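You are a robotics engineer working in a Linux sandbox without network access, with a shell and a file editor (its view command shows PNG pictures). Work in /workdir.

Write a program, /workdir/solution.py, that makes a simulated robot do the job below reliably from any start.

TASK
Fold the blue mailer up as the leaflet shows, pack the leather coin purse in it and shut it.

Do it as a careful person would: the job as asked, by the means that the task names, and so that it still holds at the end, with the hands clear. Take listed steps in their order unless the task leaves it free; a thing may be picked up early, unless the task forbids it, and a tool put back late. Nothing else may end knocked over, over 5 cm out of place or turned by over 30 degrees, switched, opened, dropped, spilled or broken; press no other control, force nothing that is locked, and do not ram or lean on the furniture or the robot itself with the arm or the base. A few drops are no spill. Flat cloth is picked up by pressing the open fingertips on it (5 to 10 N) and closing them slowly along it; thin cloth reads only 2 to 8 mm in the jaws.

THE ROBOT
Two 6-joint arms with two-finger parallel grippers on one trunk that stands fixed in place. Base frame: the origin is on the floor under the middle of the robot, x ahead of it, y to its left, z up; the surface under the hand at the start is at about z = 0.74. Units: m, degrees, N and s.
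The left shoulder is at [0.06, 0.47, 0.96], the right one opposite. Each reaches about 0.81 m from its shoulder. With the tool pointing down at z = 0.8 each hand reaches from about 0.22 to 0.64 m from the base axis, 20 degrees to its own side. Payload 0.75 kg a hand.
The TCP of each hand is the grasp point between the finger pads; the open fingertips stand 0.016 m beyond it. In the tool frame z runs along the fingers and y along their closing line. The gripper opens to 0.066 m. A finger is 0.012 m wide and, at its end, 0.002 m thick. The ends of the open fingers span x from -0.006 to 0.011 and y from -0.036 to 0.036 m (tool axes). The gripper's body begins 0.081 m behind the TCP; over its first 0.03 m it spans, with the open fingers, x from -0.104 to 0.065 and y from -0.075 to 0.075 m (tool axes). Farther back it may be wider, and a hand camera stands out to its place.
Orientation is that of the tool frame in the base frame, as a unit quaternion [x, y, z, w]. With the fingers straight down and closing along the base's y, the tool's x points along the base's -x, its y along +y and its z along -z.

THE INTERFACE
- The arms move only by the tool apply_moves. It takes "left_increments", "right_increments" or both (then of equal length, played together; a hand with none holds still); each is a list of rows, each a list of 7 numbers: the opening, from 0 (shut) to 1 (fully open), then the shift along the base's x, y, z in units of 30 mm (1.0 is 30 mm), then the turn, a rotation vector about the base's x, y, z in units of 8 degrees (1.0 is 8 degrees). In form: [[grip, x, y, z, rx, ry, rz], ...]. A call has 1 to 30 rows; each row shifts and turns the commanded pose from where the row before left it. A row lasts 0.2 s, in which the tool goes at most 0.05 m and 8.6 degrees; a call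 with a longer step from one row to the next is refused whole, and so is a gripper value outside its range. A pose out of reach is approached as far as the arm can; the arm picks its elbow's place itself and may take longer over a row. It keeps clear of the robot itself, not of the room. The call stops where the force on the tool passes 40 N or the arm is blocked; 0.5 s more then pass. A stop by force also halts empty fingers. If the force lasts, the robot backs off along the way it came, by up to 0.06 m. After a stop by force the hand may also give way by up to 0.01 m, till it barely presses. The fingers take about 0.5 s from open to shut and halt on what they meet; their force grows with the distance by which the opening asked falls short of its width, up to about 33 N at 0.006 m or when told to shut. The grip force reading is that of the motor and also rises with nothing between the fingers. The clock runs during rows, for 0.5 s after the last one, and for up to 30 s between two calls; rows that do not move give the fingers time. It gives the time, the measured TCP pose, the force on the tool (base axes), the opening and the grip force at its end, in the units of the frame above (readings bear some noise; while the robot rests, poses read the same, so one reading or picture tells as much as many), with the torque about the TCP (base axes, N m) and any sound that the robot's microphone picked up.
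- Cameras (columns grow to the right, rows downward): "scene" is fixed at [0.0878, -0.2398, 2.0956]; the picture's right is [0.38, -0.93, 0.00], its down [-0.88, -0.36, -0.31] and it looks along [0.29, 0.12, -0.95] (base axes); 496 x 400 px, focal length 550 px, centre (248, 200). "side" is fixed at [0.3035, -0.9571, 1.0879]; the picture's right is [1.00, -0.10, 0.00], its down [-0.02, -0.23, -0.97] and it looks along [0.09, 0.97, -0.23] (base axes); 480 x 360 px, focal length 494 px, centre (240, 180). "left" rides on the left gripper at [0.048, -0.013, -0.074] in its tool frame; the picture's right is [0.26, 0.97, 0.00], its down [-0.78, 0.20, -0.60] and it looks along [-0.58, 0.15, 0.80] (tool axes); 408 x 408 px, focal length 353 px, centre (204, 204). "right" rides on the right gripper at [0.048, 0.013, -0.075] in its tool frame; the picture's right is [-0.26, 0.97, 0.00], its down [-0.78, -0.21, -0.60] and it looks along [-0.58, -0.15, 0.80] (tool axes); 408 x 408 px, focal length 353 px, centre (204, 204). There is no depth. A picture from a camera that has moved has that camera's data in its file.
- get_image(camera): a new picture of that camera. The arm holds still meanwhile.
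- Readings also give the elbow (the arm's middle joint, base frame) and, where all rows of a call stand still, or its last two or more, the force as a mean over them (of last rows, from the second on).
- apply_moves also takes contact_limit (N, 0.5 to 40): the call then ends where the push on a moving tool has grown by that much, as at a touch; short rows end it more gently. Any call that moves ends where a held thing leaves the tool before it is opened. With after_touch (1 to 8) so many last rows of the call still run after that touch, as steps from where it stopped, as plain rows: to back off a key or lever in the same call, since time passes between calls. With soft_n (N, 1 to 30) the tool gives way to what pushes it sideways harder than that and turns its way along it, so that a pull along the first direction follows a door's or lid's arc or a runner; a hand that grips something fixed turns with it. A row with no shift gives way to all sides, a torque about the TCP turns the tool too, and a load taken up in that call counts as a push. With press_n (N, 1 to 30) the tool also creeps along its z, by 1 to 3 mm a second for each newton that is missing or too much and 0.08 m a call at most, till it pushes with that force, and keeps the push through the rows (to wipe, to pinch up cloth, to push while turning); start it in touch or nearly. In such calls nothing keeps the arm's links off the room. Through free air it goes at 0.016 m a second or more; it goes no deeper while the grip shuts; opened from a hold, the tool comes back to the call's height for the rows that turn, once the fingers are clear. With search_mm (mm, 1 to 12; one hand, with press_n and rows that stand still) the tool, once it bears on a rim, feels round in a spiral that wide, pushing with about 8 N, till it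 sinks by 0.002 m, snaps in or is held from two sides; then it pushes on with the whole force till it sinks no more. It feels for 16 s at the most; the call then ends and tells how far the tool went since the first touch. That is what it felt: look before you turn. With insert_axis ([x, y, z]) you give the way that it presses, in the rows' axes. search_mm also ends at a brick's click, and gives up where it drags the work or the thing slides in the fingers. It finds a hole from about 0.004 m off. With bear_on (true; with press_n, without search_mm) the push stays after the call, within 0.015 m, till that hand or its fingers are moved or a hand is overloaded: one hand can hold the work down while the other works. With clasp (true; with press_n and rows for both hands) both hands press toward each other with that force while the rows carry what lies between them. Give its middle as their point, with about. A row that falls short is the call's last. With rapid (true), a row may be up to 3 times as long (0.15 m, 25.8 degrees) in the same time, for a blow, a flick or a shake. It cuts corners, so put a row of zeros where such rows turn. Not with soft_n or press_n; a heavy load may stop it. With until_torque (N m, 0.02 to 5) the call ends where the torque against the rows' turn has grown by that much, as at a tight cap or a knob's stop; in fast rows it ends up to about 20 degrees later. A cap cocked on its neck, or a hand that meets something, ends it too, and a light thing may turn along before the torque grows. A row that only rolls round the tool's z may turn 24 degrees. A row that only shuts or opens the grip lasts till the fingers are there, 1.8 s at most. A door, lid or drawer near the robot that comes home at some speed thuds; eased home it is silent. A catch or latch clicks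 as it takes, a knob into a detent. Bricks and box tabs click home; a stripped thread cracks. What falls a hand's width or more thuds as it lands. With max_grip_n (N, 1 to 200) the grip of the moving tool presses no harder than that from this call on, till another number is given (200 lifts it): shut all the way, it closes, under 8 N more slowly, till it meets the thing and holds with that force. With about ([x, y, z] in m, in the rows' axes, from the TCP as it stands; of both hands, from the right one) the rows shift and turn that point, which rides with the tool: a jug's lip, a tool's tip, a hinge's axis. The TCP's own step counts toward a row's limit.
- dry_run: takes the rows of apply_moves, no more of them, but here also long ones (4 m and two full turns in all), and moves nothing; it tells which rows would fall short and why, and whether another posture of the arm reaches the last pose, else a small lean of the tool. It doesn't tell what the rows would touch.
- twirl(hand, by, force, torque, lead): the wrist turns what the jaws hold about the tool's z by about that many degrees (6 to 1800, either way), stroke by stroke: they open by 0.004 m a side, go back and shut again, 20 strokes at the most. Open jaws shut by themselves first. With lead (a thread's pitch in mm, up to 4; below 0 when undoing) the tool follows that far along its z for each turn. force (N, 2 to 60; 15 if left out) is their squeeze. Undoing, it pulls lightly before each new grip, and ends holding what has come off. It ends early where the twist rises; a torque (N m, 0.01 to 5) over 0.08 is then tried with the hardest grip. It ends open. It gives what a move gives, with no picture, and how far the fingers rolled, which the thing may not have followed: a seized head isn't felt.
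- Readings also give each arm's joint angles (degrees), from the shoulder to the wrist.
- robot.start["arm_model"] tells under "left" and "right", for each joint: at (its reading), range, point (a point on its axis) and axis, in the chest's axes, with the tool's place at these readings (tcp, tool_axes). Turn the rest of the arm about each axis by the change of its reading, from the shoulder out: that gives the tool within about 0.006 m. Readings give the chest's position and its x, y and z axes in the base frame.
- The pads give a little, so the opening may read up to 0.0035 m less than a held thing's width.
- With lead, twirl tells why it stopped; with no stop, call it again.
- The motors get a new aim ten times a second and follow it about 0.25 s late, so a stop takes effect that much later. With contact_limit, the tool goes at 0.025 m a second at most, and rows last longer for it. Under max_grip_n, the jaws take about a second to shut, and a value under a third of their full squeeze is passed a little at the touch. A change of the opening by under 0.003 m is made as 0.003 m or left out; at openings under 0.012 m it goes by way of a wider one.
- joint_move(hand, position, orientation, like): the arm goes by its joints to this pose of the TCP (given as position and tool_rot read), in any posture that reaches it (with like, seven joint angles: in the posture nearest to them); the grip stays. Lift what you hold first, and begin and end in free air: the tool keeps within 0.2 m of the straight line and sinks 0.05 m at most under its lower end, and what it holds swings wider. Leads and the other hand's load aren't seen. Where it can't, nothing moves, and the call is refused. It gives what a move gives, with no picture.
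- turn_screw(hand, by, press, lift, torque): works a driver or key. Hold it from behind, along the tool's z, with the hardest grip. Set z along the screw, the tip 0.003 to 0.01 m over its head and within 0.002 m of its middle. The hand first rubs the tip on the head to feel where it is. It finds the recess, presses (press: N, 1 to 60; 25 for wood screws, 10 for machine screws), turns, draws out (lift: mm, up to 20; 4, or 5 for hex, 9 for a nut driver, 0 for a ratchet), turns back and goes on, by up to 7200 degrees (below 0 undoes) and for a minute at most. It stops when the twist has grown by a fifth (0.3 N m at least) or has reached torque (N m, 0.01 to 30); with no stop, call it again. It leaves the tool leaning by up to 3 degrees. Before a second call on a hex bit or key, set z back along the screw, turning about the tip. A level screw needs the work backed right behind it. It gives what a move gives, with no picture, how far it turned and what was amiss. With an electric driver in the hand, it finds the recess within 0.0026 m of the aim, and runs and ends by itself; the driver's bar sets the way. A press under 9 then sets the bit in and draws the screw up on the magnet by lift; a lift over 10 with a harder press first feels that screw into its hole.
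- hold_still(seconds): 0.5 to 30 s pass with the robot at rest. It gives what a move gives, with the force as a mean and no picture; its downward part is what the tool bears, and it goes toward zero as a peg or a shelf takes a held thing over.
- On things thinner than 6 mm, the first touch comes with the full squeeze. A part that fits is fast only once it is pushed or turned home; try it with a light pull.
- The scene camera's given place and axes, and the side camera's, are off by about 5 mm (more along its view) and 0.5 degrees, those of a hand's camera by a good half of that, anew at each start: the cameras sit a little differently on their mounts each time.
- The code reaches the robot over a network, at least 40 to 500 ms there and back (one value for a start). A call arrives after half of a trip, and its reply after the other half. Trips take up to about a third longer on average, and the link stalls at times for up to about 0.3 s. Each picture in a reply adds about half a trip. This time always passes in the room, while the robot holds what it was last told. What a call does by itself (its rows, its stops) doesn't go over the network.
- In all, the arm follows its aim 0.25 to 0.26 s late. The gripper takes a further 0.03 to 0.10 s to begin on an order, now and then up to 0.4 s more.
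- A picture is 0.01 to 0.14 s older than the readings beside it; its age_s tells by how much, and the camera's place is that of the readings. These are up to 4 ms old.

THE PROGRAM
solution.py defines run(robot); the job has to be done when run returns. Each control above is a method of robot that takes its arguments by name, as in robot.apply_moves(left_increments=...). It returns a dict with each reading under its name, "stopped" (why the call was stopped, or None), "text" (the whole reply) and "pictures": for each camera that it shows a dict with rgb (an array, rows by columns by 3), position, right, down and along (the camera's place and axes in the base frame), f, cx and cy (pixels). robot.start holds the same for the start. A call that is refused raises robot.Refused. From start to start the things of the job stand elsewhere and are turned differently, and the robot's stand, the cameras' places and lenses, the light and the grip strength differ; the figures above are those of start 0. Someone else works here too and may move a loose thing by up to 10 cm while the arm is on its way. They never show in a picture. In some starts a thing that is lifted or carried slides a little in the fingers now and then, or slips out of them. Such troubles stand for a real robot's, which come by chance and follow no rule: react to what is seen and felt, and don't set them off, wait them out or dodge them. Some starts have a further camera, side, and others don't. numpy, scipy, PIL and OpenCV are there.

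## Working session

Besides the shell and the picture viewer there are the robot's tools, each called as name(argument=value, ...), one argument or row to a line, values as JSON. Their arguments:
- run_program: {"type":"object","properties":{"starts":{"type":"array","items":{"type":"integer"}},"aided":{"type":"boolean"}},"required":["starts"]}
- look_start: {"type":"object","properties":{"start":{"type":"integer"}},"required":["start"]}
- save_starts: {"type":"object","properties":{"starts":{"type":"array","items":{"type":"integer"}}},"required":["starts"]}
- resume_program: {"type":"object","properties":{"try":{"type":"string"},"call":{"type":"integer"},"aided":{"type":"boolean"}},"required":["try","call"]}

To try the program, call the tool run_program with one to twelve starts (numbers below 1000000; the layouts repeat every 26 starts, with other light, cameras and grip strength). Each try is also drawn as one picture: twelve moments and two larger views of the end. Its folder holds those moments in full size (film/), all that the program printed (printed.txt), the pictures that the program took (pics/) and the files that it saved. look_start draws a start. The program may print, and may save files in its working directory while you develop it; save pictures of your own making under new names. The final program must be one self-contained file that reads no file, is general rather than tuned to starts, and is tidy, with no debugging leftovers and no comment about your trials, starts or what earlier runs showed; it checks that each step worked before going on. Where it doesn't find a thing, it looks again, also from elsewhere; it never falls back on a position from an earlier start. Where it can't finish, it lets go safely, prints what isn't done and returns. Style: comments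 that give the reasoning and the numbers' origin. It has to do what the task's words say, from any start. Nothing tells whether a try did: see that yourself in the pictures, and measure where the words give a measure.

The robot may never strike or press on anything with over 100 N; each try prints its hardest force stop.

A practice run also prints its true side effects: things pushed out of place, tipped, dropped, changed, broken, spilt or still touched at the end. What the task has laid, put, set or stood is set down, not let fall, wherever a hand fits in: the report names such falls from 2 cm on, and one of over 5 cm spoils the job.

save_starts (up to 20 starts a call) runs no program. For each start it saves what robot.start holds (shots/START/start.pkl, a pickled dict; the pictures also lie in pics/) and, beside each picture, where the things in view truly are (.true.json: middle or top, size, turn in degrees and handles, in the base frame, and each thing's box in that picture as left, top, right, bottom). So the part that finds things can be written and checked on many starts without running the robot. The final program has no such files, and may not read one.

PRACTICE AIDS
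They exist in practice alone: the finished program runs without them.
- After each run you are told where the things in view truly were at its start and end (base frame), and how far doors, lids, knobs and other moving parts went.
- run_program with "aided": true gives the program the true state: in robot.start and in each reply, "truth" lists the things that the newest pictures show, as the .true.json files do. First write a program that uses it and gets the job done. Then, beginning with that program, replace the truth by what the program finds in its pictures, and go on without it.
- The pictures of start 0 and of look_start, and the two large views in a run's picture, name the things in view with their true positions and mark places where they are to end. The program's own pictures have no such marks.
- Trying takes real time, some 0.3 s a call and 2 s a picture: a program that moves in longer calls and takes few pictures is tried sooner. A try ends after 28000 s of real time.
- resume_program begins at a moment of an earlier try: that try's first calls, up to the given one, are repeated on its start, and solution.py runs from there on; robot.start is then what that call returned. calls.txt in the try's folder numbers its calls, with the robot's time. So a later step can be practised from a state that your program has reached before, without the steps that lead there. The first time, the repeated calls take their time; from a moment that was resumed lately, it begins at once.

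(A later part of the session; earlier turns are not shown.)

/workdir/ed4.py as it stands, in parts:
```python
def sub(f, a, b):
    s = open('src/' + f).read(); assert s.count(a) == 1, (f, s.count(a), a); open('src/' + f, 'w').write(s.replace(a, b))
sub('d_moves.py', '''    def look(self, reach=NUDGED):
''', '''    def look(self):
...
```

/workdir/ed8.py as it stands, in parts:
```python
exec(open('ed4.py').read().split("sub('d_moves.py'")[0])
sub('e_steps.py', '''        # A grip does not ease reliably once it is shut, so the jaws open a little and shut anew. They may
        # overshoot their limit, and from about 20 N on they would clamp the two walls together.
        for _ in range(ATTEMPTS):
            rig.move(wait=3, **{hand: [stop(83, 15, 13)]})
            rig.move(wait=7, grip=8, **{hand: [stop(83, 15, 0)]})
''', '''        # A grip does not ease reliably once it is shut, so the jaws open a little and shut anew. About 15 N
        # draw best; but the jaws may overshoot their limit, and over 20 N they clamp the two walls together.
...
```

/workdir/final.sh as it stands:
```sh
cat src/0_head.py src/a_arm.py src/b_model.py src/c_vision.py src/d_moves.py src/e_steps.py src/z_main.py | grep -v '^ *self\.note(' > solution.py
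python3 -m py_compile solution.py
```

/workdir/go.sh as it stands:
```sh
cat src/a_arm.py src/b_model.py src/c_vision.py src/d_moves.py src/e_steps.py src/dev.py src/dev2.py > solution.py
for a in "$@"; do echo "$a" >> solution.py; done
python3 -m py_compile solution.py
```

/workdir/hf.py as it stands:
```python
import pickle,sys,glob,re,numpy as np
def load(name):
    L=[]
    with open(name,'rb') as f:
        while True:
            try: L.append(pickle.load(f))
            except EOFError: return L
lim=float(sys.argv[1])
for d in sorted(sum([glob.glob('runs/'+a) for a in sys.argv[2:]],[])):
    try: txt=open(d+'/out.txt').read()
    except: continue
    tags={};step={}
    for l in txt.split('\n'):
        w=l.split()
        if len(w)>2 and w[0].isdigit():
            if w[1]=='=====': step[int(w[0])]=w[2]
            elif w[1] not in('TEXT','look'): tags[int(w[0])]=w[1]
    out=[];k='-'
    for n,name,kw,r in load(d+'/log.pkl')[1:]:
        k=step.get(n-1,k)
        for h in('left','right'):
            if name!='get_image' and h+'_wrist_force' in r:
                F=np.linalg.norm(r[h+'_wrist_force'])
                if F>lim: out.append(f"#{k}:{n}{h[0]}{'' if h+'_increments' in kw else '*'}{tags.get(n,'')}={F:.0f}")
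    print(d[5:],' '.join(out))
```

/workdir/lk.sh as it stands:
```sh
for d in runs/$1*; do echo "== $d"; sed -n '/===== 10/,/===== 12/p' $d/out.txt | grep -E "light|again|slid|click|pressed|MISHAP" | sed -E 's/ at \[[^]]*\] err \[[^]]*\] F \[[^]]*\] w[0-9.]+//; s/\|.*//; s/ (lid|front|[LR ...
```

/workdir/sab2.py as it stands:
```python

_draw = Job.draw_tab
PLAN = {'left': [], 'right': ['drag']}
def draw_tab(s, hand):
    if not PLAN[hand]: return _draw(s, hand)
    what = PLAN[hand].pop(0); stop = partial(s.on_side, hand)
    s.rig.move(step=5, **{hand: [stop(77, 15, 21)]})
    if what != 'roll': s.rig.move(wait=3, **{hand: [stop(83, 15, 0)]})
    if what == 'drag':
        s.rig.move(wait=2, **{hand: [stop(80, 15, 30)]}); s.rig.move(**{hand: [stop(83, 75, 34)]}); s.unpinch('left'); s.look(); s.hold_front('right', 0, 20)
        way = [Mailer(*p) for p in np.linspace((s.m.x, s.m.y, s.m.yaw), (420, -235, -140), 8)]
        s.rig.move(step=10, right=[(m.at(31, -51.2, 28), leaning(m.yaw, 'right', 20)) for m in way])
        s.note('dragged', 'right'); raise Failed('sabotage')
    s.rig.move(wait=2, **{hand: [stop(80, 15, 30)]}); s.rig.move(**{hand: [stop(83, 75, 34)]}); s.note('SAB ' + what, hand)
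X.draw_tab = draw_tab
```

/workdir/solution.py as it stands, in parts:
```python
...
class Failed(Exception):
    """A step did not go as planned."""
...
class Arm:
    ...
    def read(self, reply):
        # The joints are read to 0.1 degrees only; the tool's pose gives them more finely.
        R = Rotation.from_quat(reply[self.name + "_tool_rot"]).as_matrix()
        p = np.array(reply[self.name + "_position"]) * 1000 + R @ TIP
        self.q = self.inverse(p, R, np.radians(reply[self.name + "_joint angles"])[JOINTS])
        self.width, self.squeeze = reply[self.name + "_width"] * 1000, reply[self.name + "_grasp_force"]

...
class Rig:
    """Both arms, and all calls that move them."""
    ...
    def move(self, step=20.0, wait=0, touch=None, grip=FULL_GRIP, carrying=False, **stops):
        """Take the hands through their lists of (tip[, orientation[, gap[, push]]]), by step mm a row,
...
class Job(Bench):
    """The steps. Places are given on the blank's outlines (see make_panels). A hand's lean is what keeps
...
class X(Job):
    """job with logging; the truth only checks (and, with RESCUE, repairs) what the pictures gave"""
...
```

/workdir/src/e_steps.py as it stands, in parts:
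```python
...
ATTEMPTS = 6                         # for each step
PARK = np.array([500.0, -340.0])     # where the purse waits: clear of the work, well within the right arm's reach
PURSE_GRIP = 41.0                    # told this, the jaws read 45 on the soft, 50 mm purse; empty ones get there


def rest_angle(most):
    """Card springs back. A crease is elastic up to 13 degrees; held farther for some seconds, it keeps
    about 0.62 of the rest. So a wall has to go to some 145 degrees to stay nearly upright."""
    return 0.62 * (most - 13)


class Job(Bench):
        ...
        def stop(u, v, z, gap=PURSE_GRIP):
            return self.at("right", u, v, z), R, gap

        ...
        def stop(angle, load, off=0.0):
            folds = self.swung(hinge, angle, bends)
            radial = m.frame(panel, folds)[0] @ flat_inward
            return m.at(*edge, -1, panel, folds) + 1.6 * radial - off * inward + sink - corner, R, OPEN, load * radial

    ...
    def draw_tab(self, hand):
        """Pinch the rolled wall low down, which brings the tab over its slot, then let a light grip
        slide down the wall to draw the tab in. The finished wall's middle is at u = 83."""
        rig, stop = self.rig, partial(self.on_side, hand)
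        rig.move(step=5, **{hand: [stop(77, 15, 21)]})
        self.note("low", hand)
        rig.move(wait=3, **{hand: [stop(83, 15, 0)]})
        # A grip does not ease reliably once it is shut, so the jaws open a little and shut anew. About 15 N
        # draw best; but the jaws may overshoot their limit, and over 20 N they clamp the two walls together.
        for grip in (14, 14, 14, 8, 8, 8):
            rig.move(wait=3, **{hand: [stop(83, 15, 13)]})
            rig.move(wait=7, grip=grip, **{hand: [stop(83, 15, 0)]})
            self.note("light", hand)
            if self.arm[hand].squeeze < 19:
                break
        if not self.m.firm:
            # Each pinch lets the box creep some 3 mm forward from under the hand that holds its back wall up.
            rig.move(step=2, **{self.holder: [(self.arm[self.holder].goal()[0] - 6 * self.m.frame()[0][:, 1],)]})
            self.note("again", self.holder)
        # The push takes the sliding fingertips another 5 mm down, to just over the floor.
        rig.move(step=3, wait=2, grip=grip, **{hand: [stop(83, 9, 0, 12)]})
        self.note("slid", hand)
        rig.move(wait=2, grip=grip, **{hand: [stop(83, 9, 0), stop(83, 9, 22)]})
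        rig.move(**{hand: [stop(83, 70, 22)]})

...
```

run_program(
  starts=[2991,2996,3006,2992,3000],
  aided=true,
)

```text
start 2991: the program ran to its end; ended at 843 s after 390 calls; force stops 0; side effects: none; picture: runs/090_start2991/film.png
truly, at the start (base frame, m): blue mailer middle [0.356, 0.167, 0.741], turned -78.0 degrees; leather coin purse middle [0.426, -0.078, 0.752], turned -35.0 degrees; blue mailer inside top [0.36, 0.168, 0.742], turned -78.0 degrees; blue mailer right inner wall middle [0.39, 0.008, 0.741], turned to 0.0 degrees (shut 90.0, open 0.0); blue mailer right wall top middle [0.385, 0.033, 0.741], turned to 0.0 degrees (shut 90.0, open 0.0); blue mailer right front ear middle [0.306, 0.048, 0.741], turned to -0.0 degrees (shut 90.0, open 0.0); blue mailer right outer wall middle [0.379, 0.059, 0.741], turned to -0.0 degrees (shut 90.0, open 0.0); blue mailer left back ear middle [0.406, 0.286, 0.741], turned to 0.0 degrees (shut 90.0, open 0.0); blue mailer left outer wall middle [0.334, 0.276, 0.741], turned to -0.0 degrees (shut 90.0, open 0.0); blue mailer left wall top middle [0.328, 0.302, 0.741], turned to -0.0 degrees (shut 90.0, open 0.0); blue mailer left inner wall middle [0.323, 0.327, 0.741], turned to 0.0 degrees (shut 90.0, open 0.0); blue mailer back wall middle [0.43, 0.183, 0.741], turned to -0.0 degrees (shut 90.0, open 0.0); blue mailer right back ear middle [0.45, 0.079, 0.741], turned to 0.0 degrees (shut 90.0, open 0.0); blue mailer left lid wing middle [0.484, 0.291, 0.741], turned to 0.0 degrees (shut 90.0, open 0.0); blue mailer left front ear middle [0.263, 0.256, 0.741], turned to -0.0 degrees (shut 90.0, open 0.0); blue mailer lid middle [0.502, 0.198, 0.741], turned to -0.0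 degrees (shut 90.0, open 0.0)
truly, at the end (base frame, m): blue mailer middle [0.392, -0.001, 0.741], turned -89.0 degrees; leather coin purse middle [0.498, -0.342, 0.752], turned -91.0 degrees; blue mailer inside top [0.396, -0.001, 0.742], turned -89.0 degrees; blue mailer left lid wing middle [0.443, 0.094, 0.84], turned to 0.2 degrees (shut 90.0, open 0.0); blue mailer right lid wing middle [0.448, -0.094, 0.84], turned to -1.5 degrees (shut 90.0, open 0.0); blue mailer left wall top middle [0.39, 0.083, 0.789], turned to 95.0 degrees (shut 90.0, open 0.0); blue mailer right wall top middle [0.394, -0.086, 0.789], turned to 85.3 degrees (shut 90.0, open 0.0); blue mailer left outer wall middle [0.39, 0.086, 0.765], turned to 89.4 degrees (shut 90.0, open 0.0); blue mailer left front ear middle [0.36, 0.082, 0.764], turned to 89.4 degrees (shut 90.0, open 0.0); blue mailer left inner wall middle [0.39, 0.08, 0.765], turned to 84.1 degrees (shut 90.0, open 0.0); blue mailer left back ear middle [0.419, 0.084, 0.764], turned to 89.4 degrees (shut 90.0, open 0.0); blue mailer right outer wall middle [0.394, -0.089, 0.765], turned to 89.4 degrees (shut 90.0, open 0.0); blue mailer right front ear middle [0.364, -0.086, 0.764], turned to 89.4 degrees (shut 90.0, open 0.0); blue mailer right inner wall middle [0.394, -0.083, 0.766], turned to 93.8 degrees (shut 90.0, open 0.0); blue mailer right back ear middle [0.423, -0.085, 0.764], turned to 89.4 degrees (shut 90.0, open 0.0); blue mailer tuck flap middle [0.448, 0.0, 0.909], turned to -0.0 degrees (shut 90.0, open 0.0)
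truly, parts that move: blue mailer right inner wall turns from 90 (shut) to 0 (open) degrees: 0 at the start, 0 to 108.1 on the way, 93.8 at the end; blue mailer right wall top turns from 90 (shut) to 0 (open) degrees: 0 at the start, -0.1 to 101.2 on the way, 85.3 at the end; blue mailer right front ear turns from 90 (shut) to 0 (open) degrees: -0 at the start, -12.2 to 145.4 on the way, 89.4 at the end; blue mailer right outer wall turns from 90 (shut) to 0 (open) degrees: -0 at the start, -0.1 to 90.5 on the way, 89.4 at the end; blue mailer left back ear turns from 90 (shut) to 0 (open) degrees: 0 at the start, -9.3 to 149.1 on the way, 89.4 at the end; blue mailer left outer wall turns from 90 (shut) to 0 (open) degrees: -0 at the start, -0 to 90.5 on the way, 89.4 at the end; blue mailer left wall top turns from 90 (shut) to 0 (open) degrees: -0 at the start, -0.2 to 100.9 on the way, 95 at the end; blue mailer left inner wall turns from 90 (shut) to 0 (open) degrees: 0 at the start, -0.3 to 107.4 on the way, 84.1 at the end

start 2996: the program ran to its end; ended at 890 s after 399 calls; force stops 0; side effects: none; picture: runs/090_start2996/film.png
truly, at the start (base frame, m): blue mailer middle [0.267, 0.173, 0.741], turned -74.0 degrees; leather coin purse middle [0.417, -0.061, 0.752], turned 106.0 degrees; blue mailer inside top [0.271, 0.174, 0.742], turned -74.0 degrees; blue mailer left lid wing middle [0.385, 0.305, 0.741], turned to 0.0 degrees (shut 90.0, open 0.0); blue mailer right inner wall middle [0.312, 0.016, 0.741], turned to 0.0 degrees (shut 90.0, open 0.0); blue mailer right wall top middle [0.305, 0.04, 0.741], turned to -0.0 degrees (shut 90.0, open 0.0); blue mailer left back ear middle [0.308, 0.295, 0.741], turned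 to 0.0 degrees (shut 90.0, open 0.0); blue mailer right outer wall middle [0.298, 0.066, 0.741], turned to -0.0 degrees (shut 90.0, open 0.0); blue mailer right front ear middle [0.226, 0.05, 0.741], turned to -0.0 degrees (shut 90.0, open 0.0); blue mailer right back ear middle [0.367, 0.091, 0.741], turned to 0.0 degrees (shut 90.0, open 0.0); blue mailer lid middle [0.41, 0.214, 0.741], turned to -0.0 degrees (shut 90.0, open 0.0); blue mailer tuck flap middle [0.478, 0.233, 0.741], turned to -0.0 degrees (shut 90.0, open 0.0); blue mailer left wall top middle [0.229, 0.305, 0.741], turned to 0.0 degrees (shut 90.0, open 0.0); blue mailer left inner wall middle [0.222, 0.33, 0.741], turned to 0.0 degrees (shut 90.0, open 0.0); blue mailer left outer wall middle [0.236, 0.279, 0.741], turned to -0.0 degrees (shut 90.0, open 0.0); blue mailer back wall middle [0.339, 0.193, 0.741], turned to -0.0 degrees (shut 90.0, open 0.0)
truly, at the end (base frame, m): blue mailer middle [0.39, -0.004, 0.741], turned -89.0 degrees; leather coin purse middle [0.496, -0.341, 0.752], turned 89.0 degrees; blue mailer inside top [0.394, -0.003, 0.742], turned -89.0 degrees; blue mailer left lid wing middle [0.441, 0.092, 0.84], turned to -0.2 degrees (shut 90.0, open 0.0); blue mailer right lid wing middle [0.445, -0.097, 0.84], turned to -0.8 degrees (shut 90.0, open 0.0); blue mailer left wall top middle [0.388, 0.081, 0.789], turned to 95.2 degrees (shut 90.0, open 0.0); blue mailer right wall top middle [0.391, -0.088, 0.789], turned to 85.0 degrees (shut 90.0, open 0.0); blue mailer left outer wall middle [0.388, 0.084, 0.765], turned to 89.4 degrees (shut 90.0, open 0.0); blue mailer left front ear middle [0.359, 0.08, 0.764], turned to 89.4 degrees (shut 90.0, open 0.0); blue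 mailer left inner wall middle [0.388, 0.078, 0.765], turned to 84.0 degrees (shut 90.0, open 0.0); blue mailer left back ear middle [0.418, 0.081, 0.764], turned to 89.4 degrees (shut 90.0, open 0.0); blue mailer right outer wall middle [0.391, -0.091, 0.765], turned to 89.4 degrees (shut 90.0, open 0.0); blue mailer right front ear middle [0.362, -0.088, 0.764], turned to 89.4 degrees (shut 90.0, open 0.0); blue mailer right inner wall middle [0.391, -0.085, 0.766], turned to 94.1 degrees (shut 90.0, open 0.0); blue mailer right back ear middle [0.421, -0.087, 0.764], turned to 89.4 degrees (shut 90.0, open 0.0); blue mailer tuck flap middle [0.444, -0.003, 0.909], turned to 0.4 degrees (shut 90.0, open 0.0)
truly, parts that move: blue mailer left lid wing turns from 90 (shut) to 0 (open) degrees: 0 at the start, -0.2 to 4.5 on the way, -0.2 at the end; blue mailer right inner wall turns from 90 (shut) to 0 (open) degrees: 0 at the start, 0 to 108.5 on the way, 94.1 at the end; blue mailer right wall top turns from 90 (shut) to 0 (open) degrees: -0 at the start, -0.1 to 101.3 on the way, 85 at the end; blue mailer left back ear turns from 90 (shut) to 0 (open) degrees: 0 at the start, -11.2 to 150.5 on the way, 89.4 at the end; blue mailer right outer wall turns from 90 (shut) to 0 (open) degrees: -0 at the start, -0.1 to 90.5 on the way, 89.4 at the end; blue mailer right front ear turns from 90 (shut) to 0 (open) degrees: -0 at the start, -11.2 to 145.5 on the way, 89.4 at the end; blue mailer right back ear turns from 90 (shut) to 0 (open) degrees: 0 at the start, -11.2 to 146.8 on the way, 89.4 at the end; blue mailer lid turns from 90 (shut) to 0 (open) degrees: -0 at the start, -10.4 to 18.3 on the way, -0.5 at the end

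start 3006: the program ran to its end; ended at 823 s after 383 calls; force stops 0; side effects: none; picture: runs/090_start3006/film.png
truly, at the start (base frame, m): blue mailer middle [0.262, 0.115, 0.741], turned -86.0 degrees; leather coin purse middle [0.414, -0.101, 0.752], turned -91.0 degrees; blue mailer inside top [0.266, 0.115, 0.742], turned -86.0 degrees; blue mailer left lid wing middle [0.406, 0.218, 0.741], turned to 0.0 degrees (shut 90.0, open 0.0); blue mailer left back ear middle [0.328, 0.225, 0.741], turned to 0.0 degrees (shut 90.0, open 0.0); blue mailer right back ear middle [0.342, 0.013, 0.741], turned to 0.0 degrees (shut 90.0, open 0.0); blue mailer right inner wall middle [0.272, -0.048, 0.741], turned to 0.0 degrees (shut 90.0, open 0.0); blue mailer right wall top middle [0.27, -0.023, 0.741], turned to -0.0 degrees (shut 90.0, open 0.0); blue mailer right outer wall middle [0.269, 0.004, 0.741], turned to -0.0 degrees (shut 90.0, open 0.0); blue mailer right lid wing middle [0.418, 0.03, 0.741], turned to 0.0 degrees (shut 90.0, open 0.0); blue mailer left inner wall middle [0.251, 0.278, 0.741], turned to 0.0 degrees (shut 90.0, open 0.0); blue mailer left wall top middle [0.253, 0.252, 0.741], turned to 0.0 degrees (shut 90.0, open 0.0); blue mailer left outer wall middle [0.255, 0.226, 0.741], turned to -0.0 degrees (shut 90.0, open 0.0); blue mailer lid middle [0.41, 0.124, 0.741], turned to -0.0 degrees (shut 90.0, open 0.0); blue mailer back wall middle [0.337, 0.12, 0.741], turned to -0.0 degrees (shut 90.0, open 0.0); blue mailer right front ear middle [0.195, 0.004, 0.741], turned to -0.0 degrees (shut 90.0, open 0.0)
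truly, at the end (base frame, m): blue mailer middle [0.39, -0.001, 0.741], turned -88.0 degrees; leather coin purse middle [0.5, -0.343, 0.752], turned -91.0 degrees; blue mailer inside top [0.394, -0.001, 0.743], turned -88.0 degrees; blue mailer left lid wing middle [0.44, 0.096, 0.84], turned to -0.1 degrees (shut 90.0, open 0.0); blue mailer right lid wing middle [0.447, -0.093, 0.84], turned to -0.0 degrees (shut 90.0, open 0.0); blue mailer right wall top middle [0.393, -0.085, 0.788], turned to 95.9 degrees (shut 90.0, open 0.0); blue mailer left wall top middle [0.387, 0.084, 0.789], turned to 83.7 degrees (shut 90.0, open 0.0); blue mailer right outer wall middle [0.393, -0.088, 0.765], turned to 89.5 degrees (shut 90.0, open 0.0); blue mailer left outer wall middle [0.387, 0.087, 0.765], turned to 89.4 degrees (shut 90.0, open 0.0); blue mailer right front ear middle [0.364, -0.086, 0.764], turned to 89.4 degrees (shut 90.0, open 0.0); blue mailer left inner wall middle [0.387, 0.08, 0.766], turned to 95.4 degrees (shut 90.0, open 0.0); blue mailer right inner wall middle [0.393, -0.082, 0.765], turned to 84.2 degrees (shut 90.0, open 0.0); blue mailer left front ear middle [0.357, 0.083, 0.764], turned to 89.4 degrees (shut 90.0, open 0.0); blue mailer left back ear middle [0.417, 0.085, 0.764], turned to 89.4 degrees (shut 90.0, open 0.0); blue mailer right back ear middle [0.423, -0.084, 0.764], turned to 89.4 degrees (shut 90.0, open 0.0); blue mailer tuck flap middle [0.445, 0.001, 0.909], turned to 0.2 degrees (shut 90.0, open 0.0)
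truly, parts that move: blue mailer left lid wing turns from 90 (shut) to 0 (open) degrees: 0 at the start, -0.2 to 5.4 on the way, -0.1 at the end; blue mailer left back ear turns from 90 (shut) to 0 (open) degrees: 0 at the start, -10.6 to 145.6 on the way, 89.4 at the end; blue mailer right back ear turns from 90 (shut) to 0 (open) degrees: 0 at the start, -10.6 to 152.6 on the way, 89.4 at the end; blue mailer right inner wall turns from 90 (shut) to 0 (open) degrees: 0 at the start, 0 to 110.2 on the way, 84.2 at the end; blue mailer right wall top turns from 90 (shut) to 0 (open) degrees: -0 at the start, -0.1 to 101.2 on the way, 95.9 at the end; blue mailer right outer wall turns from 90 (shut) to 0 (open) degrees: -0 at the start, -0.1 to 90.7 on the way, 89.5 at the end; blue mailer right lid wing turns from 90 (shut) to 0 (open) degrees: 0 at the start, 0 to 0 on the way, -0 at the end; blue mailer left inner wall turns from 90 (shut) to 0 (open) degrees: 0 at the start, -0.1 to 110.2 on the way, 95.4 at the end

start 2992: the program ran to its end; ended at 803 s after 381 calls; force stops 0; side effects: none; picture: runs/090_start2992/film.png
truly, at the start (base frame, m): blue mailer middle [0.253, 0.078, 0.741], turned -114.0 degrees; leather coin purse middle [0.406, -0.181, 0.752], turned -93.0 degrees; blue mailer inside top [0.256, 0.077, 0.742], turned -114.0 degrees; blue mailer left back ear middle [0.363, 0.146, 0.741], turned to 0.0 degrees (shut 90.0, open 0.0); blue mailer left wall top middle [0.308, 0.204, 0.741], turned to -0.0 degrees (shut 90.0, open 0.0); blue mailer left inner wall middle [0.318, 0.228, 0.741], turned to 0.0 degrees (shut 90.0, open 0.0); blue mailer left outer wall middle [0.297, 0.18, 0.741], turned to -0.0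 degrees (shut 90.0, open 0.0); blue mailer left lid wing middle [0.428, 0.105, 0.741], turned to 0.0 degrees (shut 90.0, open 0.0); blue mailer back wall middle [0.322, 0.048, 0.741], turned to -0.0 degrees (shut 90.0, open 0.0); blue mailer left front ear middle [0.228, 0.205, 0.741], turned to -0.0 degrees (shut 90.0, open 0.0); blue mailer lid middle [0.389, 0.019, 0.741], turned to -0.0 degrees (shut 90.0, open 0.0); blue mailer right lid wing middle [0.353, -0.068, 0.741], turned to 0.0 degrees (shut 90.0, open 0.0); blue mailer right back ear middle [0.278, -0.048, 0.741], turned to 0.0 degrees (shut 90.0, open 0.0); blue mailer front wall middle [0.184, 0.108, 0.741], turned to 0.0 degrees (shut 90.0, open 0.0); blue mailer tuck flap middle [0.453, -0.009, 0.741], turned to -0.0 degrees (shut 90.0, open 0.0); blue mailer right inner wall middle [0.187, -0.071, 0.741], turned to 0.0 degrees (shut 90.0, open 0.0)
truly, at the end (base frame, m): blue mailer middle [0.404, -0.002, 0.741], turned -88.0 degrees; leather coin purse middle [0.506, -0.331, 0.752], turned -92.0 degrees; blue mailer inside top [0.408, -0.002, 0.743], turned -88.0 degrees; blue mailer left lid wing middle [0.452, 0.095, 0.84], turned to 0.5 degrees (shut 90.0, open 0.0); blue mailer right lid wing middle [0.46, -0.094, 0.84], turned to -0.1 degrees (shut 90.0, open 0.0); blue mailer left wall top middle [0.401, 0.083, 0.789], turned to 95.1 degrees (shut 90.0, open 0.0); blue mailer right wall top middle [0.408, -0.086, 0.788], turned to 95.7 degrees (shut 90.0, open 0.0); blue mailer left outer wall middle [0.401, 0.085, 0.765], turned to 89.4 degrees (shut 90.0, open 0.0); blue mailer right outer wall middle [0.408, -0.089, 0.765], turned to 89.4 degrees (shut 90.0, open 0.0); blue mailer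 left front ear middle [0.371, 0.081, 0.764], turned to 89.4 degrees (shut 90.0, open 0.0); blue mailer right front ear middle [0.378, -0.087, 0.764], turned to 89.4 degrees (shut 90.0, open 0.0); blue mailer left inner wall middle [0.401, 0.079, 0.765], turned to 84.0 degrees (shut 90.0, open 0.0); blue mailer left back ear middle [0.43, 0.084, 0.764], turned to 89.4 degrees (shut 90.0, open 0.0); blue mailer right inner wall middle [0.408, -0.083, 0.765], turned to 83.4 degrees (shut 90.0, open 0.0); blue mailer right back ear middle [0.437, -0.085, 0.764], turned to 89.4 degrees (shut 90.0, open 0.0); blue mailer tuck flap middle [0.456, 0.0, 0.909], turned to 0.3 degrees (shut 90.0, open 0.0)
truly, parts that move: blue mailer left back ear turns from 90 (shut) to 0 (open) degrees: 0 at the start, -11.1 to 149.8 on the way, 89.4 at the end; blue mailer left wall top turns from 90 (shut) to 0 (open) degrees: -0 at the start, -0.1 to 100.2 on the way, 95.1 at the end; blue mailer left inner wall turns from 90 (shut) to 0 (open) degrees: 0 at the start, -1.6 to 109.9 on the way, 84 at the end; blue mailer left outer wall turns from 90 (shut) to 0 (open) degrees: -0 at the start, -0 to 90.5 on the way, 89.4 at the end; blue mailer left lid wing turns from 90 (shut) to 0 (open) degrees: 0 at the start, -0.1 to 4.5 on the way, 0.5 at the end; blue mailer back wall turns from 90 (shut) to 0 (open) degrees: -0 at the start, -0 to 91.3 on the way, 90 at the end; blue mailer left front ear turns from 90 (shut) to 0 (open) degrees: -0 at the start, -12.8 to 142.8 on the way, 89.4 at the end; blue mailer lid turns from 90 (shut) to 0 (open) degrees: -0 at the start, -10.1 to 18.7 on the way, -0.4 at the end

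start 3000: the program ran to its end; ended at 835 s after 378 calls; force stops 0; side effects: none; picture: runs/090_start3000/film.png
truly, at the start (base frame, m): blue mailer middle [0.329, 0.111, 0.741], turned -99.0 degrees; leather coin purse middle [0.419, -0.232, 0.752], turned 66.0 degrees; blue mailer inside top [0.333, 0.111, 0.742], turned -99.0 degrees; blue mailer left outer wall middle [0.346, 0.221, 0.741], turned to -0.0 degrees (shut 90.0, open 0.0); blue mailer front wall middle [0.255, 0.123, 0.741], turned to 0.0 degrees (shut 90.0, open 0.0); blue mailer left front ear middle [0.273, 0.228, 0.741], turned to -0.0 degrees (shut 90.0, open 0.0); blue mailer left wall top middle [0.351, 0.247, 0.741], turned to -0.0 degrees (shut 90.0, open 0.0); blue mailer right inner wall middle [0.303, -0.05, 0.741], turned to 0.0 degrees (shut 90.0, open 0.0); blue mailer right wall top middle [0.307, -0.025, 0.741], turned to -0.0 degrees (shut 90.0, open 0.0); blue mailer back wall middle [0.403, 0.099, 0.741], turned to -0.0 degrees (shut 90.0, open 0.0); blue mailer left back ear middle [0.418, 0.204, 0.741], turned to 0.0 degrees (shut 90.0, open 0.0); blue mailer left inner wall middle [0.355, 0.273, 0.741], turned to 0.0 degrees (shut 90.0, open 0.0); blue mailer right outer wall middle [0.311, 0.002, 0.741], turned to -0.0 degrees (shut 90.0, open 0.0); blue mailer right front ear middle [0.239, 0.018, 0.741], turned to -0.0 degrees (shut 90.0, open 0.0); blue mailer right back ear middle [0.384, -0.005, 0.741], turned to 0.0 degrees (shut 90.0, open 0.0); blue mailer left lid wing middle [0.492, 0.18, 0.741], turned to 0.0 degrees (shut 90.0, open 0.0)
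truly, at the end (base frame, m): blue mailer middle [0.398, -0.01, 0.741], turned -89.0 degrees; leather coin purse middle [0.495, -0.344, 0.752], turned 89.0 degrees; blue mailer inside top [0.402, -0.01, 0.742], turned -89.0 degrees; blue mailer left lid wing middle [0.447, 0.085, 0.84], turned to 0.3 degrees (shut 90.0, open 0.0); blue mailer right lid wing middle [0.451, -0.103, 0.84], turned to -0.8 degrees (shut 90.0, open 0.0); blue mailer left wall top middle [0.396, 0.074, 0.789], turned to 94.6 degrees (shut 90.0, open 0.0); blue mailer right wall top middle [0.399, -0.095, 0.789], turned to 85.1 degrees (shut 90.0, open 0.0); blue mailer left outer wall middle [0.396, 0.077, 0.765], turned to 89.4 degrees (shut 90.0, open 0.0); blue mailer left front ear middle [0.366, 0.073, 0.764], turned to 89.4 degrees (shut 90.0, open 0.0); blue mailer left inner wall middle [0.396, 0.071, 0.765], turned to 84.5 degrees (shut 90.0, open 0.0); blue mailer left back ear middle [0.425, 0.075, 0.763], turned to 89.4 degrees (shut 90.0, open 0.0); blue mailer right outer wall middle [0.4, -0.098, 0.765], turned to 89.4 degrees (shut 90.0, open 0.0); blue mailer right front ear middle [0.37, -0.095, 0.764], turned to 89.4 degrees (shut 90.0, open 0.0); blue mailer right inner wall middle [0.399, -0.091, 0.766], turned to 94.0 degrees (shut 90.0, open 0.0); blue mailer right back ear middle [0.428, -0.094, 0.763], turned to 89.4 degrees (shut 90.0, open 0.0); blue mailer tuck flap middle [0.45, -0.009, 0.909], turned to 0.0 degrees (shut 90.0, open 0.0)
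truly, parts that move: blue mailer left outer wall turns from 90 (shut) to 0 (open) degrees: -0 at the start, -0 to 90.5 on the way, 89.4 at the end; blue mailer front wall turns from 90 (shut) to 0 (open) degrees: 0 at the start, 0 to 143.2 on the way, 89.4 at the end; blue mailer left front ear turns from 90 (shut) to 0 (open) degrees: -0 at the start, -10.1 to 151 on the way, 89.4 at the end; blue mailer left wall top turns from 90 (shut) to 0 (open) degrees: -0 at the start, -0.1 to 100.1 on the way, 94.6 at the end; blue mailer right inner wall turns from 90 (shut) to 0 (open) degrees: 0 at the start, 0 to 108.6 on the way, 94 at the end; blue mailer right wall top turns from 90 (shut) to 0 (open) degrees: -0 at the start, -0.1 to 101.2 on the way, 85.1 at the end; blue mailer back wall turns from 90 (shut) to 0 (open) degrees: -0 at the start, -0 to 91.7 on the way, 90.7 at the end; blue mailer left back ear turns from 90 (shut) to 0 (open) degrees: 0 at the start, -7.3 to 147 on the way, 89.4 at the end
```

```bash
cd /workdir; sh lk.sh 090; python3 hf.py 33 '090_*' | cut -c1-250
```

```text
== runs/090_start2991
light l g16 LI=107 ;again r g28 back=91 ;CLICK;slid l g16 LI=97 ;pressed l g0 LI=84 ;light r g22 RI=107 ;light r g12  ;CLICK;slid r g14 RI=94 ;pressed r g0 ;
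== runs/090_start2992
light l g25 LI=108 ;light l g21 ;light l g26  ;light l g7 LI=106 ;again r g33  ;CLICK;slid l g8 LI=96 ;pressed l g1 LI=84 ;light r g26 RI=107 ;light r g21  ;light r g20  ;light r g7 ;CLICK;slid r g8 RI=96 ;pressed r g2 RI=84 ;
== runs/090_start2996
light l g25 LI=108 ;light l g27 ;light l g28  ;light l g12 back=86 ;again r g33 back=87 ;CLICK;slid l g12 LI=94 ;pressed l g0 LI=83 ;light r g26 RI=108 ;light r g12  ;CLICK;slid r g13 RI=95 ;pressed r g0  ;
== runs/090_start3000
light l g13 LI=107 ;again r g22 back=92 ;slid l g14 LI=100 ;CLICK;pressed l g1 LI=84 ;light r g18 RI=107 ;CLICK;slid r g13 RI=95 ;pressed r g0 ;
== runs/090_start3006
light l g25 back=83 LI=108 ;light l g25 ;light l g27  ;light l g5 ;again r g33 back=90 ;CLICK;slid l g5 back=87 LI=96 ;pressed l g0 ;light r g17 RI=107 ;slid r g18 RI=103 ;CLICK;pressed r g0 back=89 RI=84 ;
090_start2991 #5:184rhold=33
090_start2992 
090_start2996 
090_start3000 #5:185rhold=35 #5:189r*under=33 #5:192r*=34 #5:193r*=33
090_start3006 
```

```bash
cd /workdir; cat > ed9.py <<'EOF'
exec(open('ed4.py').read().split("sub('d_moves.py'")[0])
sub('e_steps.py', '''        # A grip does not ease reliably once it is shut, so the jaws open a little and shut anew. About 15 N
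        # draw best; but the jaws may overshoot their limit, and over 20 N they clamp the two walls together.
        for grip in (14, 14, 14, 8, 8, 8):
            rig.move(wait=3, **{hand: [stop(83, 15, 13)]})
            rig.move(wait=7, grip=grip, **{hand: [stop(83, 15, 0)]})
''', '''        # A grip does not ease reliably once it is shut, so the jaws open a little and shut anew. They may
        # overshoot their limit, and from about 20 N on they would clamp the two walls together.
        for _ in range(ATTEMPTS):
            rig.move(wait=3, **{hand: [stop(83, 15, 13)]})
            rig.move(wait=7, grip=LIGHT_GRIP, **{hand: [stop(83, 15, 0)]})
''')
sub('e_steps.py', 'rig.move(step=3, wait=2, grip=grip,', 'rig.move(step=3, wait=2, grip=LIGHT_GRIP,')
sub('e_steps.py', 'rig.move(wait=2, grip=grip,', 'rig.move(wait=2, grip=LIGHT_GRIP,')
sub('e_steps.py', '''

def rest_angle''', '''LIGHT_GRIP = 8                       # a squeeze under which the pads slide on the card


def rest_angle''')
sub('e_steps.py', '''get there
LIGHT''', '''get there
LIGHT''')
EOF
python3 ed9.py; sed -n 1,12p src/e_steps.py; sh final.sh; wc -l solution.py; awk 'length>120{print FILENAME": "FNR}' solution.py; grep -n -i -E "trial|\brun [0-9]|start [0-9]|earlier|debug|note\(|open\(|pickle" solution.py
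python3 - <<'EOF'
import ast,re
src=open('/workdir/solution.py').read();t=ast.parse(src)
names=[n.name for n in ast.walk(t) if isinstance(n,(ast.FunctionDef,ast.ClassDef))]+[x.id for n in t.body if isinstance(n,ast.Assign) for tg in n.targets for x in ast.walk(tg) if isinstance(x,ast.Name)]+[a.asname or a.name for n in t.body if isinstance(n,(ast.Import,ast.ImportFrom)) for a in n.names]
print('used once:',[n for n in set(names) if len(re.findall(r'\b'+n+r'\b',src))<2])
for f in ast.walk(t):
    if isinstance(f,ast.FunctionDef):
        st={x.id for x in ast.walk(f) if isinstance(x,ast.Name) and isinstance(x.ctx,ast.Store)}|{a.arg for a in f.args.args};ld={x.id for x in ast.walk(f) if isinstance(x,ast.Name) and isinstance(x.ctx,ast.Load)}
        u=st-ld-{'_','self'}
        if u: print(f.name,u)
EOF
sed -n '/def hold_back/,/def bring/p;/def draw_tab/,/def press_side/p' solution.py
```

```text
# ---------------------------------------------------------------- the job
ATTEMPTS = 6                         # for each step
PARK = np.array([500.0, -340.0])     # where the purse waits: clear of the work, well within the right arm's reach
PURSE_GRIP = 41.0                    # told this, the jaws read 45 on the soft, 50 mm purse; empty ones get there
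LIGHT_GRIP = 8                       # a squeeze under which the pads slide on the card


def rest_angle(most):
    """Card springs back. A crease is elastic up to 13 degrees; held farther for some seconds, it keeps
    about 0.62 of the rest. So a wall has to go to some 145 degrees to stay nearly upright."""
1906 solution.py
used once: []
    def hold_back(self, hand):
        """Hold the box by the foot of its lid, and draw the back wall upright, which takes about 3 N."""
        s, slope = SIDE[hand], self.m.fold["back"] + self.m.fold["lid"]

        def foot(back):
            folds = {"back": back, "lid": slope - back}
            frame = self.m.frame("lid", folds)[0]
            return self.m.at(s * 56, 113, 0, "lid", folds), axes(frame @ (-s * sind(42), -cosd(42), 0), s * frame[:, 0])

        self.pinch(hand, *foot(self.m.fold["back"]), 36, 85)
        forward = -self.m.frame()[0][:, 1]
        # The push down comes first, or the box would slide along. The hand ends some 3 degrees short of its aim.
        self.rig.move(**{hand: [(*foot(self.m.fold["back"] + 2), 0, forward - 20 * UP)]})
        self.rig.move(step=2, **{hand: [(*foot(92), 0, 2.5 * forward - 20 * UP)]})
        self.m.fold.update(back=89, lid=slope - 89)
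        self.loose |= {"back", "lid"}
        self.held_by(hand)

    def bring(self, x, y):
    def draw_tab(self, hand):
        """Pinch the rolled wall low down, which brings the tab over its slot, then let a light grip
        slide down the wall to draw the tab in. The finished wall's middle is at u = 83."""
        rig, stop = self.rig, partial(self.on_side, hand)
        rig.move(step=5, **{hand: [stop(77, 15, 21)]})
        rig.move(wait=3, **{hand: [stop(83, 15, 0)]})
        # A grip does not ease reliably once it is shut, so the jaws open a little and shut anew. They may
        # overshoot their limit, and from about 20 N on they would clamp the two walls together.
        for _ in range(ATTEMPTS):
            rig.move(wait=3, **{hand: [stop(83, 15, 13)]})
            rig.move(wait=7, grip=LIGHT_GRIP, **{hand: [stop(83, 15, 0)]})
            if self.arm[hand].squeeze < 19:
                break
        if not self.m.firm:
            # Each pinch lets the box creep some 3 mm forward from under the hand that holds its back wall up.
            rig.move(step=2, **{self.holder: [(self.arm[self.holder].goal()[0] - 6 * self.m.frame()[0][:, 1],)]})
        # The push takes the sliding fingertips another 5 mm down, to just over the floor.
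        rig.move(step=3, wait=2, grip=LIGHT_GRIP, **{hand: [stop(83, 9, 0, 12)]})
        rig.move(wait=2, grip=LIGHT_GRIP, **{hand: [stop(83, 9, 0), stop(83, 9, 22)]})
        rig.move(**{hand: [stop(83, 70, 22)]})

    def press_side(self, hand, force):
```

```bash
cd /workdir; cp -r src bak/src_091; cat > sab4.py <<'EOF'

_move, _achieve = Rig.move, Job.achieve
FUSE = [None]; RNG = [None]
def achieve(s, *a):
    RNG[0] = RNG[0] or np.random.default_rng(int(abs(s.m.x * 1000)))
    FUSE[0] = int(RNG[0].integers(3, 14)) if RNG[0].random() < 0.4 else None
    _achieve(s, *a)
def move(s, *a, **k):
    _move(s, *a, **k)
    if FUSE[0] is not None:
        FUSE[0] -= 1
        if FUSE[0] <= 0:
            FUSE[0] = None; raise Failed('inj')
Rig.move = move; X.achieve = achieve
EOF
sh go.sh "RESUME=('077_start2613',305)" "UNTIL=12" "RESCUE=False"; cat sab2.py >> solution.py
```

```text
(no output)
```

resume_program(
  try="077_start2613",
  call=305,
  aided=true,
)

```text
start 2613: the program ran to its end; ended at 941 s after 133 calls; force stops 0; side effects: none; picture: runs/091_start2613/film.png
truly, at the start (base frame, m): blue mailer middle [0.418, 0.1, 0.741], turned -73.0 degrees; leather coin purse middle [0.492, -0.118, 0.752], turned 21.0 degrees; blue mailer inside top [0.422, 0.101, 0.742], turned -73.0 degrees; blue mailer left front ear middle [0.316, 0.18, 0.741], turned to -0.0 degrees (shut 90.0, open 0.0); blue mailer left outer wall middle [0.385, 0.206, 0.741], turned to -0.0 degrees (shut 90.0, open 0.0); blue mailer left wall top middle [0.377, 0.231, 0.741], turned to -0.0 degrees (shut 90.0, open 0.0); blue mailer front wall middle [0.346, 0.078, 0.741], turned to 0.0 degrees (shut 90.0, open 0.0); blue mailer left inner wall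 middle [0.37, 0.256, 0.741], turned to 0.0 degrees (shut 90.0, open 0.0); blue mailer left back ear middle [0.457, 0.223, 0.741], turned to 0.0 degrees (shut 90.0, open 0.0); blue mailer right front ear middle [0.379, -0.023, 0.741], turned to -0.0 degrees (shut 90.0, open 0.0); blue mailer back wall middle [0.49, 0.122, 0.741], turned to -0.0 degrees (shut 90.0, open 0.0); blue mailer right wall top middle [0.458, -0.032, 0.741], turned to -0.0 degrees (shut 90.0, open 0.0); blue mailer right inner wall middle [0.466, -0.057, 0.741], turned to 0.0 degrees (shut 90.0, open 0.0); blue mailer right outer wall middle [0.45, -0.006, 0.741], turned to -0.0 degrees (shut 90.0, open 0.0); blue mailer left lid wing middle [0.534, 0.234, 0.741], turned to 0.0 degrees (shut 90.0, open 0.0); blue mailer lid middle [0.56, 0.143, 0.741], turned to -0.0 degrees (shut 90.0, open 0.0)
truly, at the end (base frame, m): blue mailer middle [0.4, -0.003, 0.741], turned -91.0 degrees; leather coin purse middle [0.494, -0.347, 0.752], turned 87.0 degrees; blue mailer inside top [0.404, -0.003, 0.742], turned -91.0 degrees; blue mailer left lid wing middle [0.454, 0.09, 0.84], turned to 0.1 degrees (shut 90.0, open 0.0); blue mailer right lid wing middle [0.452, -0.099, 0.84], turned to -0.8 degrees (shut 90.0, open 0.0); blue mailer left wall top middle [0.402, 0.081, 0.789], turned to 91.1 degrees (shut 90.0, open 0.0); blue mailer right wall top middle [0.399, -0.088, 0.789], turned to 87.0 degrees (shut 90.0, open 0.0); blue mailer left outer wall middle [0.402, 0.084, 0.765], turned to 89.4 degrees (shut 90.0, open 0.0); blue mailer left front ear middle [0.372, 0.081, 0.764], turned to 89.4 degrees (shut 90.0, open 0.0); blue mailer right outer wall middle [0.399, -0.091, 0.765], turned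 to 89.4 degrees (shut 90.0, open 0.0); blue mailer left inner wall middle [0.401, 0.078, 0.766], turned to 88.0 degrees (shut 90.0, open 0.0); blue mailer right front ear middle [0.369, -0.087, 0.764], turned to 89.4 degrees (shut 90.0, open 0.0); blue mailer left back ear middle [0.431, 0.081, 0.763], turned to 89.4 degrees (shut 90.0, open 0.0); blue mailer right inner wall middle [0.399, -0.085, 0.766], turned to 92.2 degrees (shut 90.0, open 0.0); blue mailer right back ear middle [0.428, -0.088, 0.763], turned to 89.4 degrees (shut 90.0, open 0.0); blue mailer tuck flap middle [0.455, -0.004, 0.909], turned to -0.0 degrees (shut 90.0, open 0.0)
truly, parts that move: blue mailer left front ear turns from 90 (shut) to 0 (open) degrees: -0 at the start, -0 to 90 on the way, 89.4 at the end; blue mailer left outer wall turns from 90 (shut) to 0 (open) degrees: -0 at the start, -0 to 90.5 on the way, 89.4 at the end; blue mailer left wall top turns from 90 (shut) to 0 (open) degrees: -0 at the start, -0 to 100.2 on the way, 91.1 at the end; blue mailer front wall turns from 90 (shut) to 0 (open) degrees: 0 at the start, 0 to 90.4 on the way, 89.1 at the end; blue mailer left inner wall turns from 90 (shut) to 0 (open) degrees: 0 at the start, 0 to 110 on the way, 88 at the end; blue mailer left back ear turns from 90 (shut) to 0 (open) degrees: 0 at the start, 0 to 90 on the way, 89.4 at the end; blue mailer right front ear turns from 90 (shut) to 0 (open) degrees: -0 at the start, -0 to 91.6 on the way, 89.4 at the end; blue mailer back wall turns from 90 (shut) to 0 (open) degrees: -0 at the start, -0 to 91.6 on the way, 90.2 at the end
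While getting the right wall rolled and locked: sabotage
```

```bash
cd /workdir; sed -n '/dragged/,$p' runs/091_start2613/out.txt | grep -E "dragged|MISHAP|look|END|click" | cut -c1-120; sh go.sh "RESCUE=False"; cat sab4.py >> solution.py
```

```text
379 dragged r at [209.1 -50.2  28.7] err [-1.1  0.  -0.3] F [-7.  8. -7.] w1.9 g33  | 419 -234 -139.3 
379 MISHAP sabotage 
391 look [ 0.7  0.  -0.1]  |  2.0s
397 look [-0.4  0.8  0.1]  |  1.2s
405 look [ 0.6  1.1 -0.1]  |  2.0s
411 look [ 0.9  0.7 -0.1]  |  0.8s
422 TEXT ['heard: click']
435 look [ 1.1  0.5 -0.2]  | RT=87 4.3s
438 look [ 0.9  0.6 -0.2]  |  0.8s
438 ===== END t=936
```

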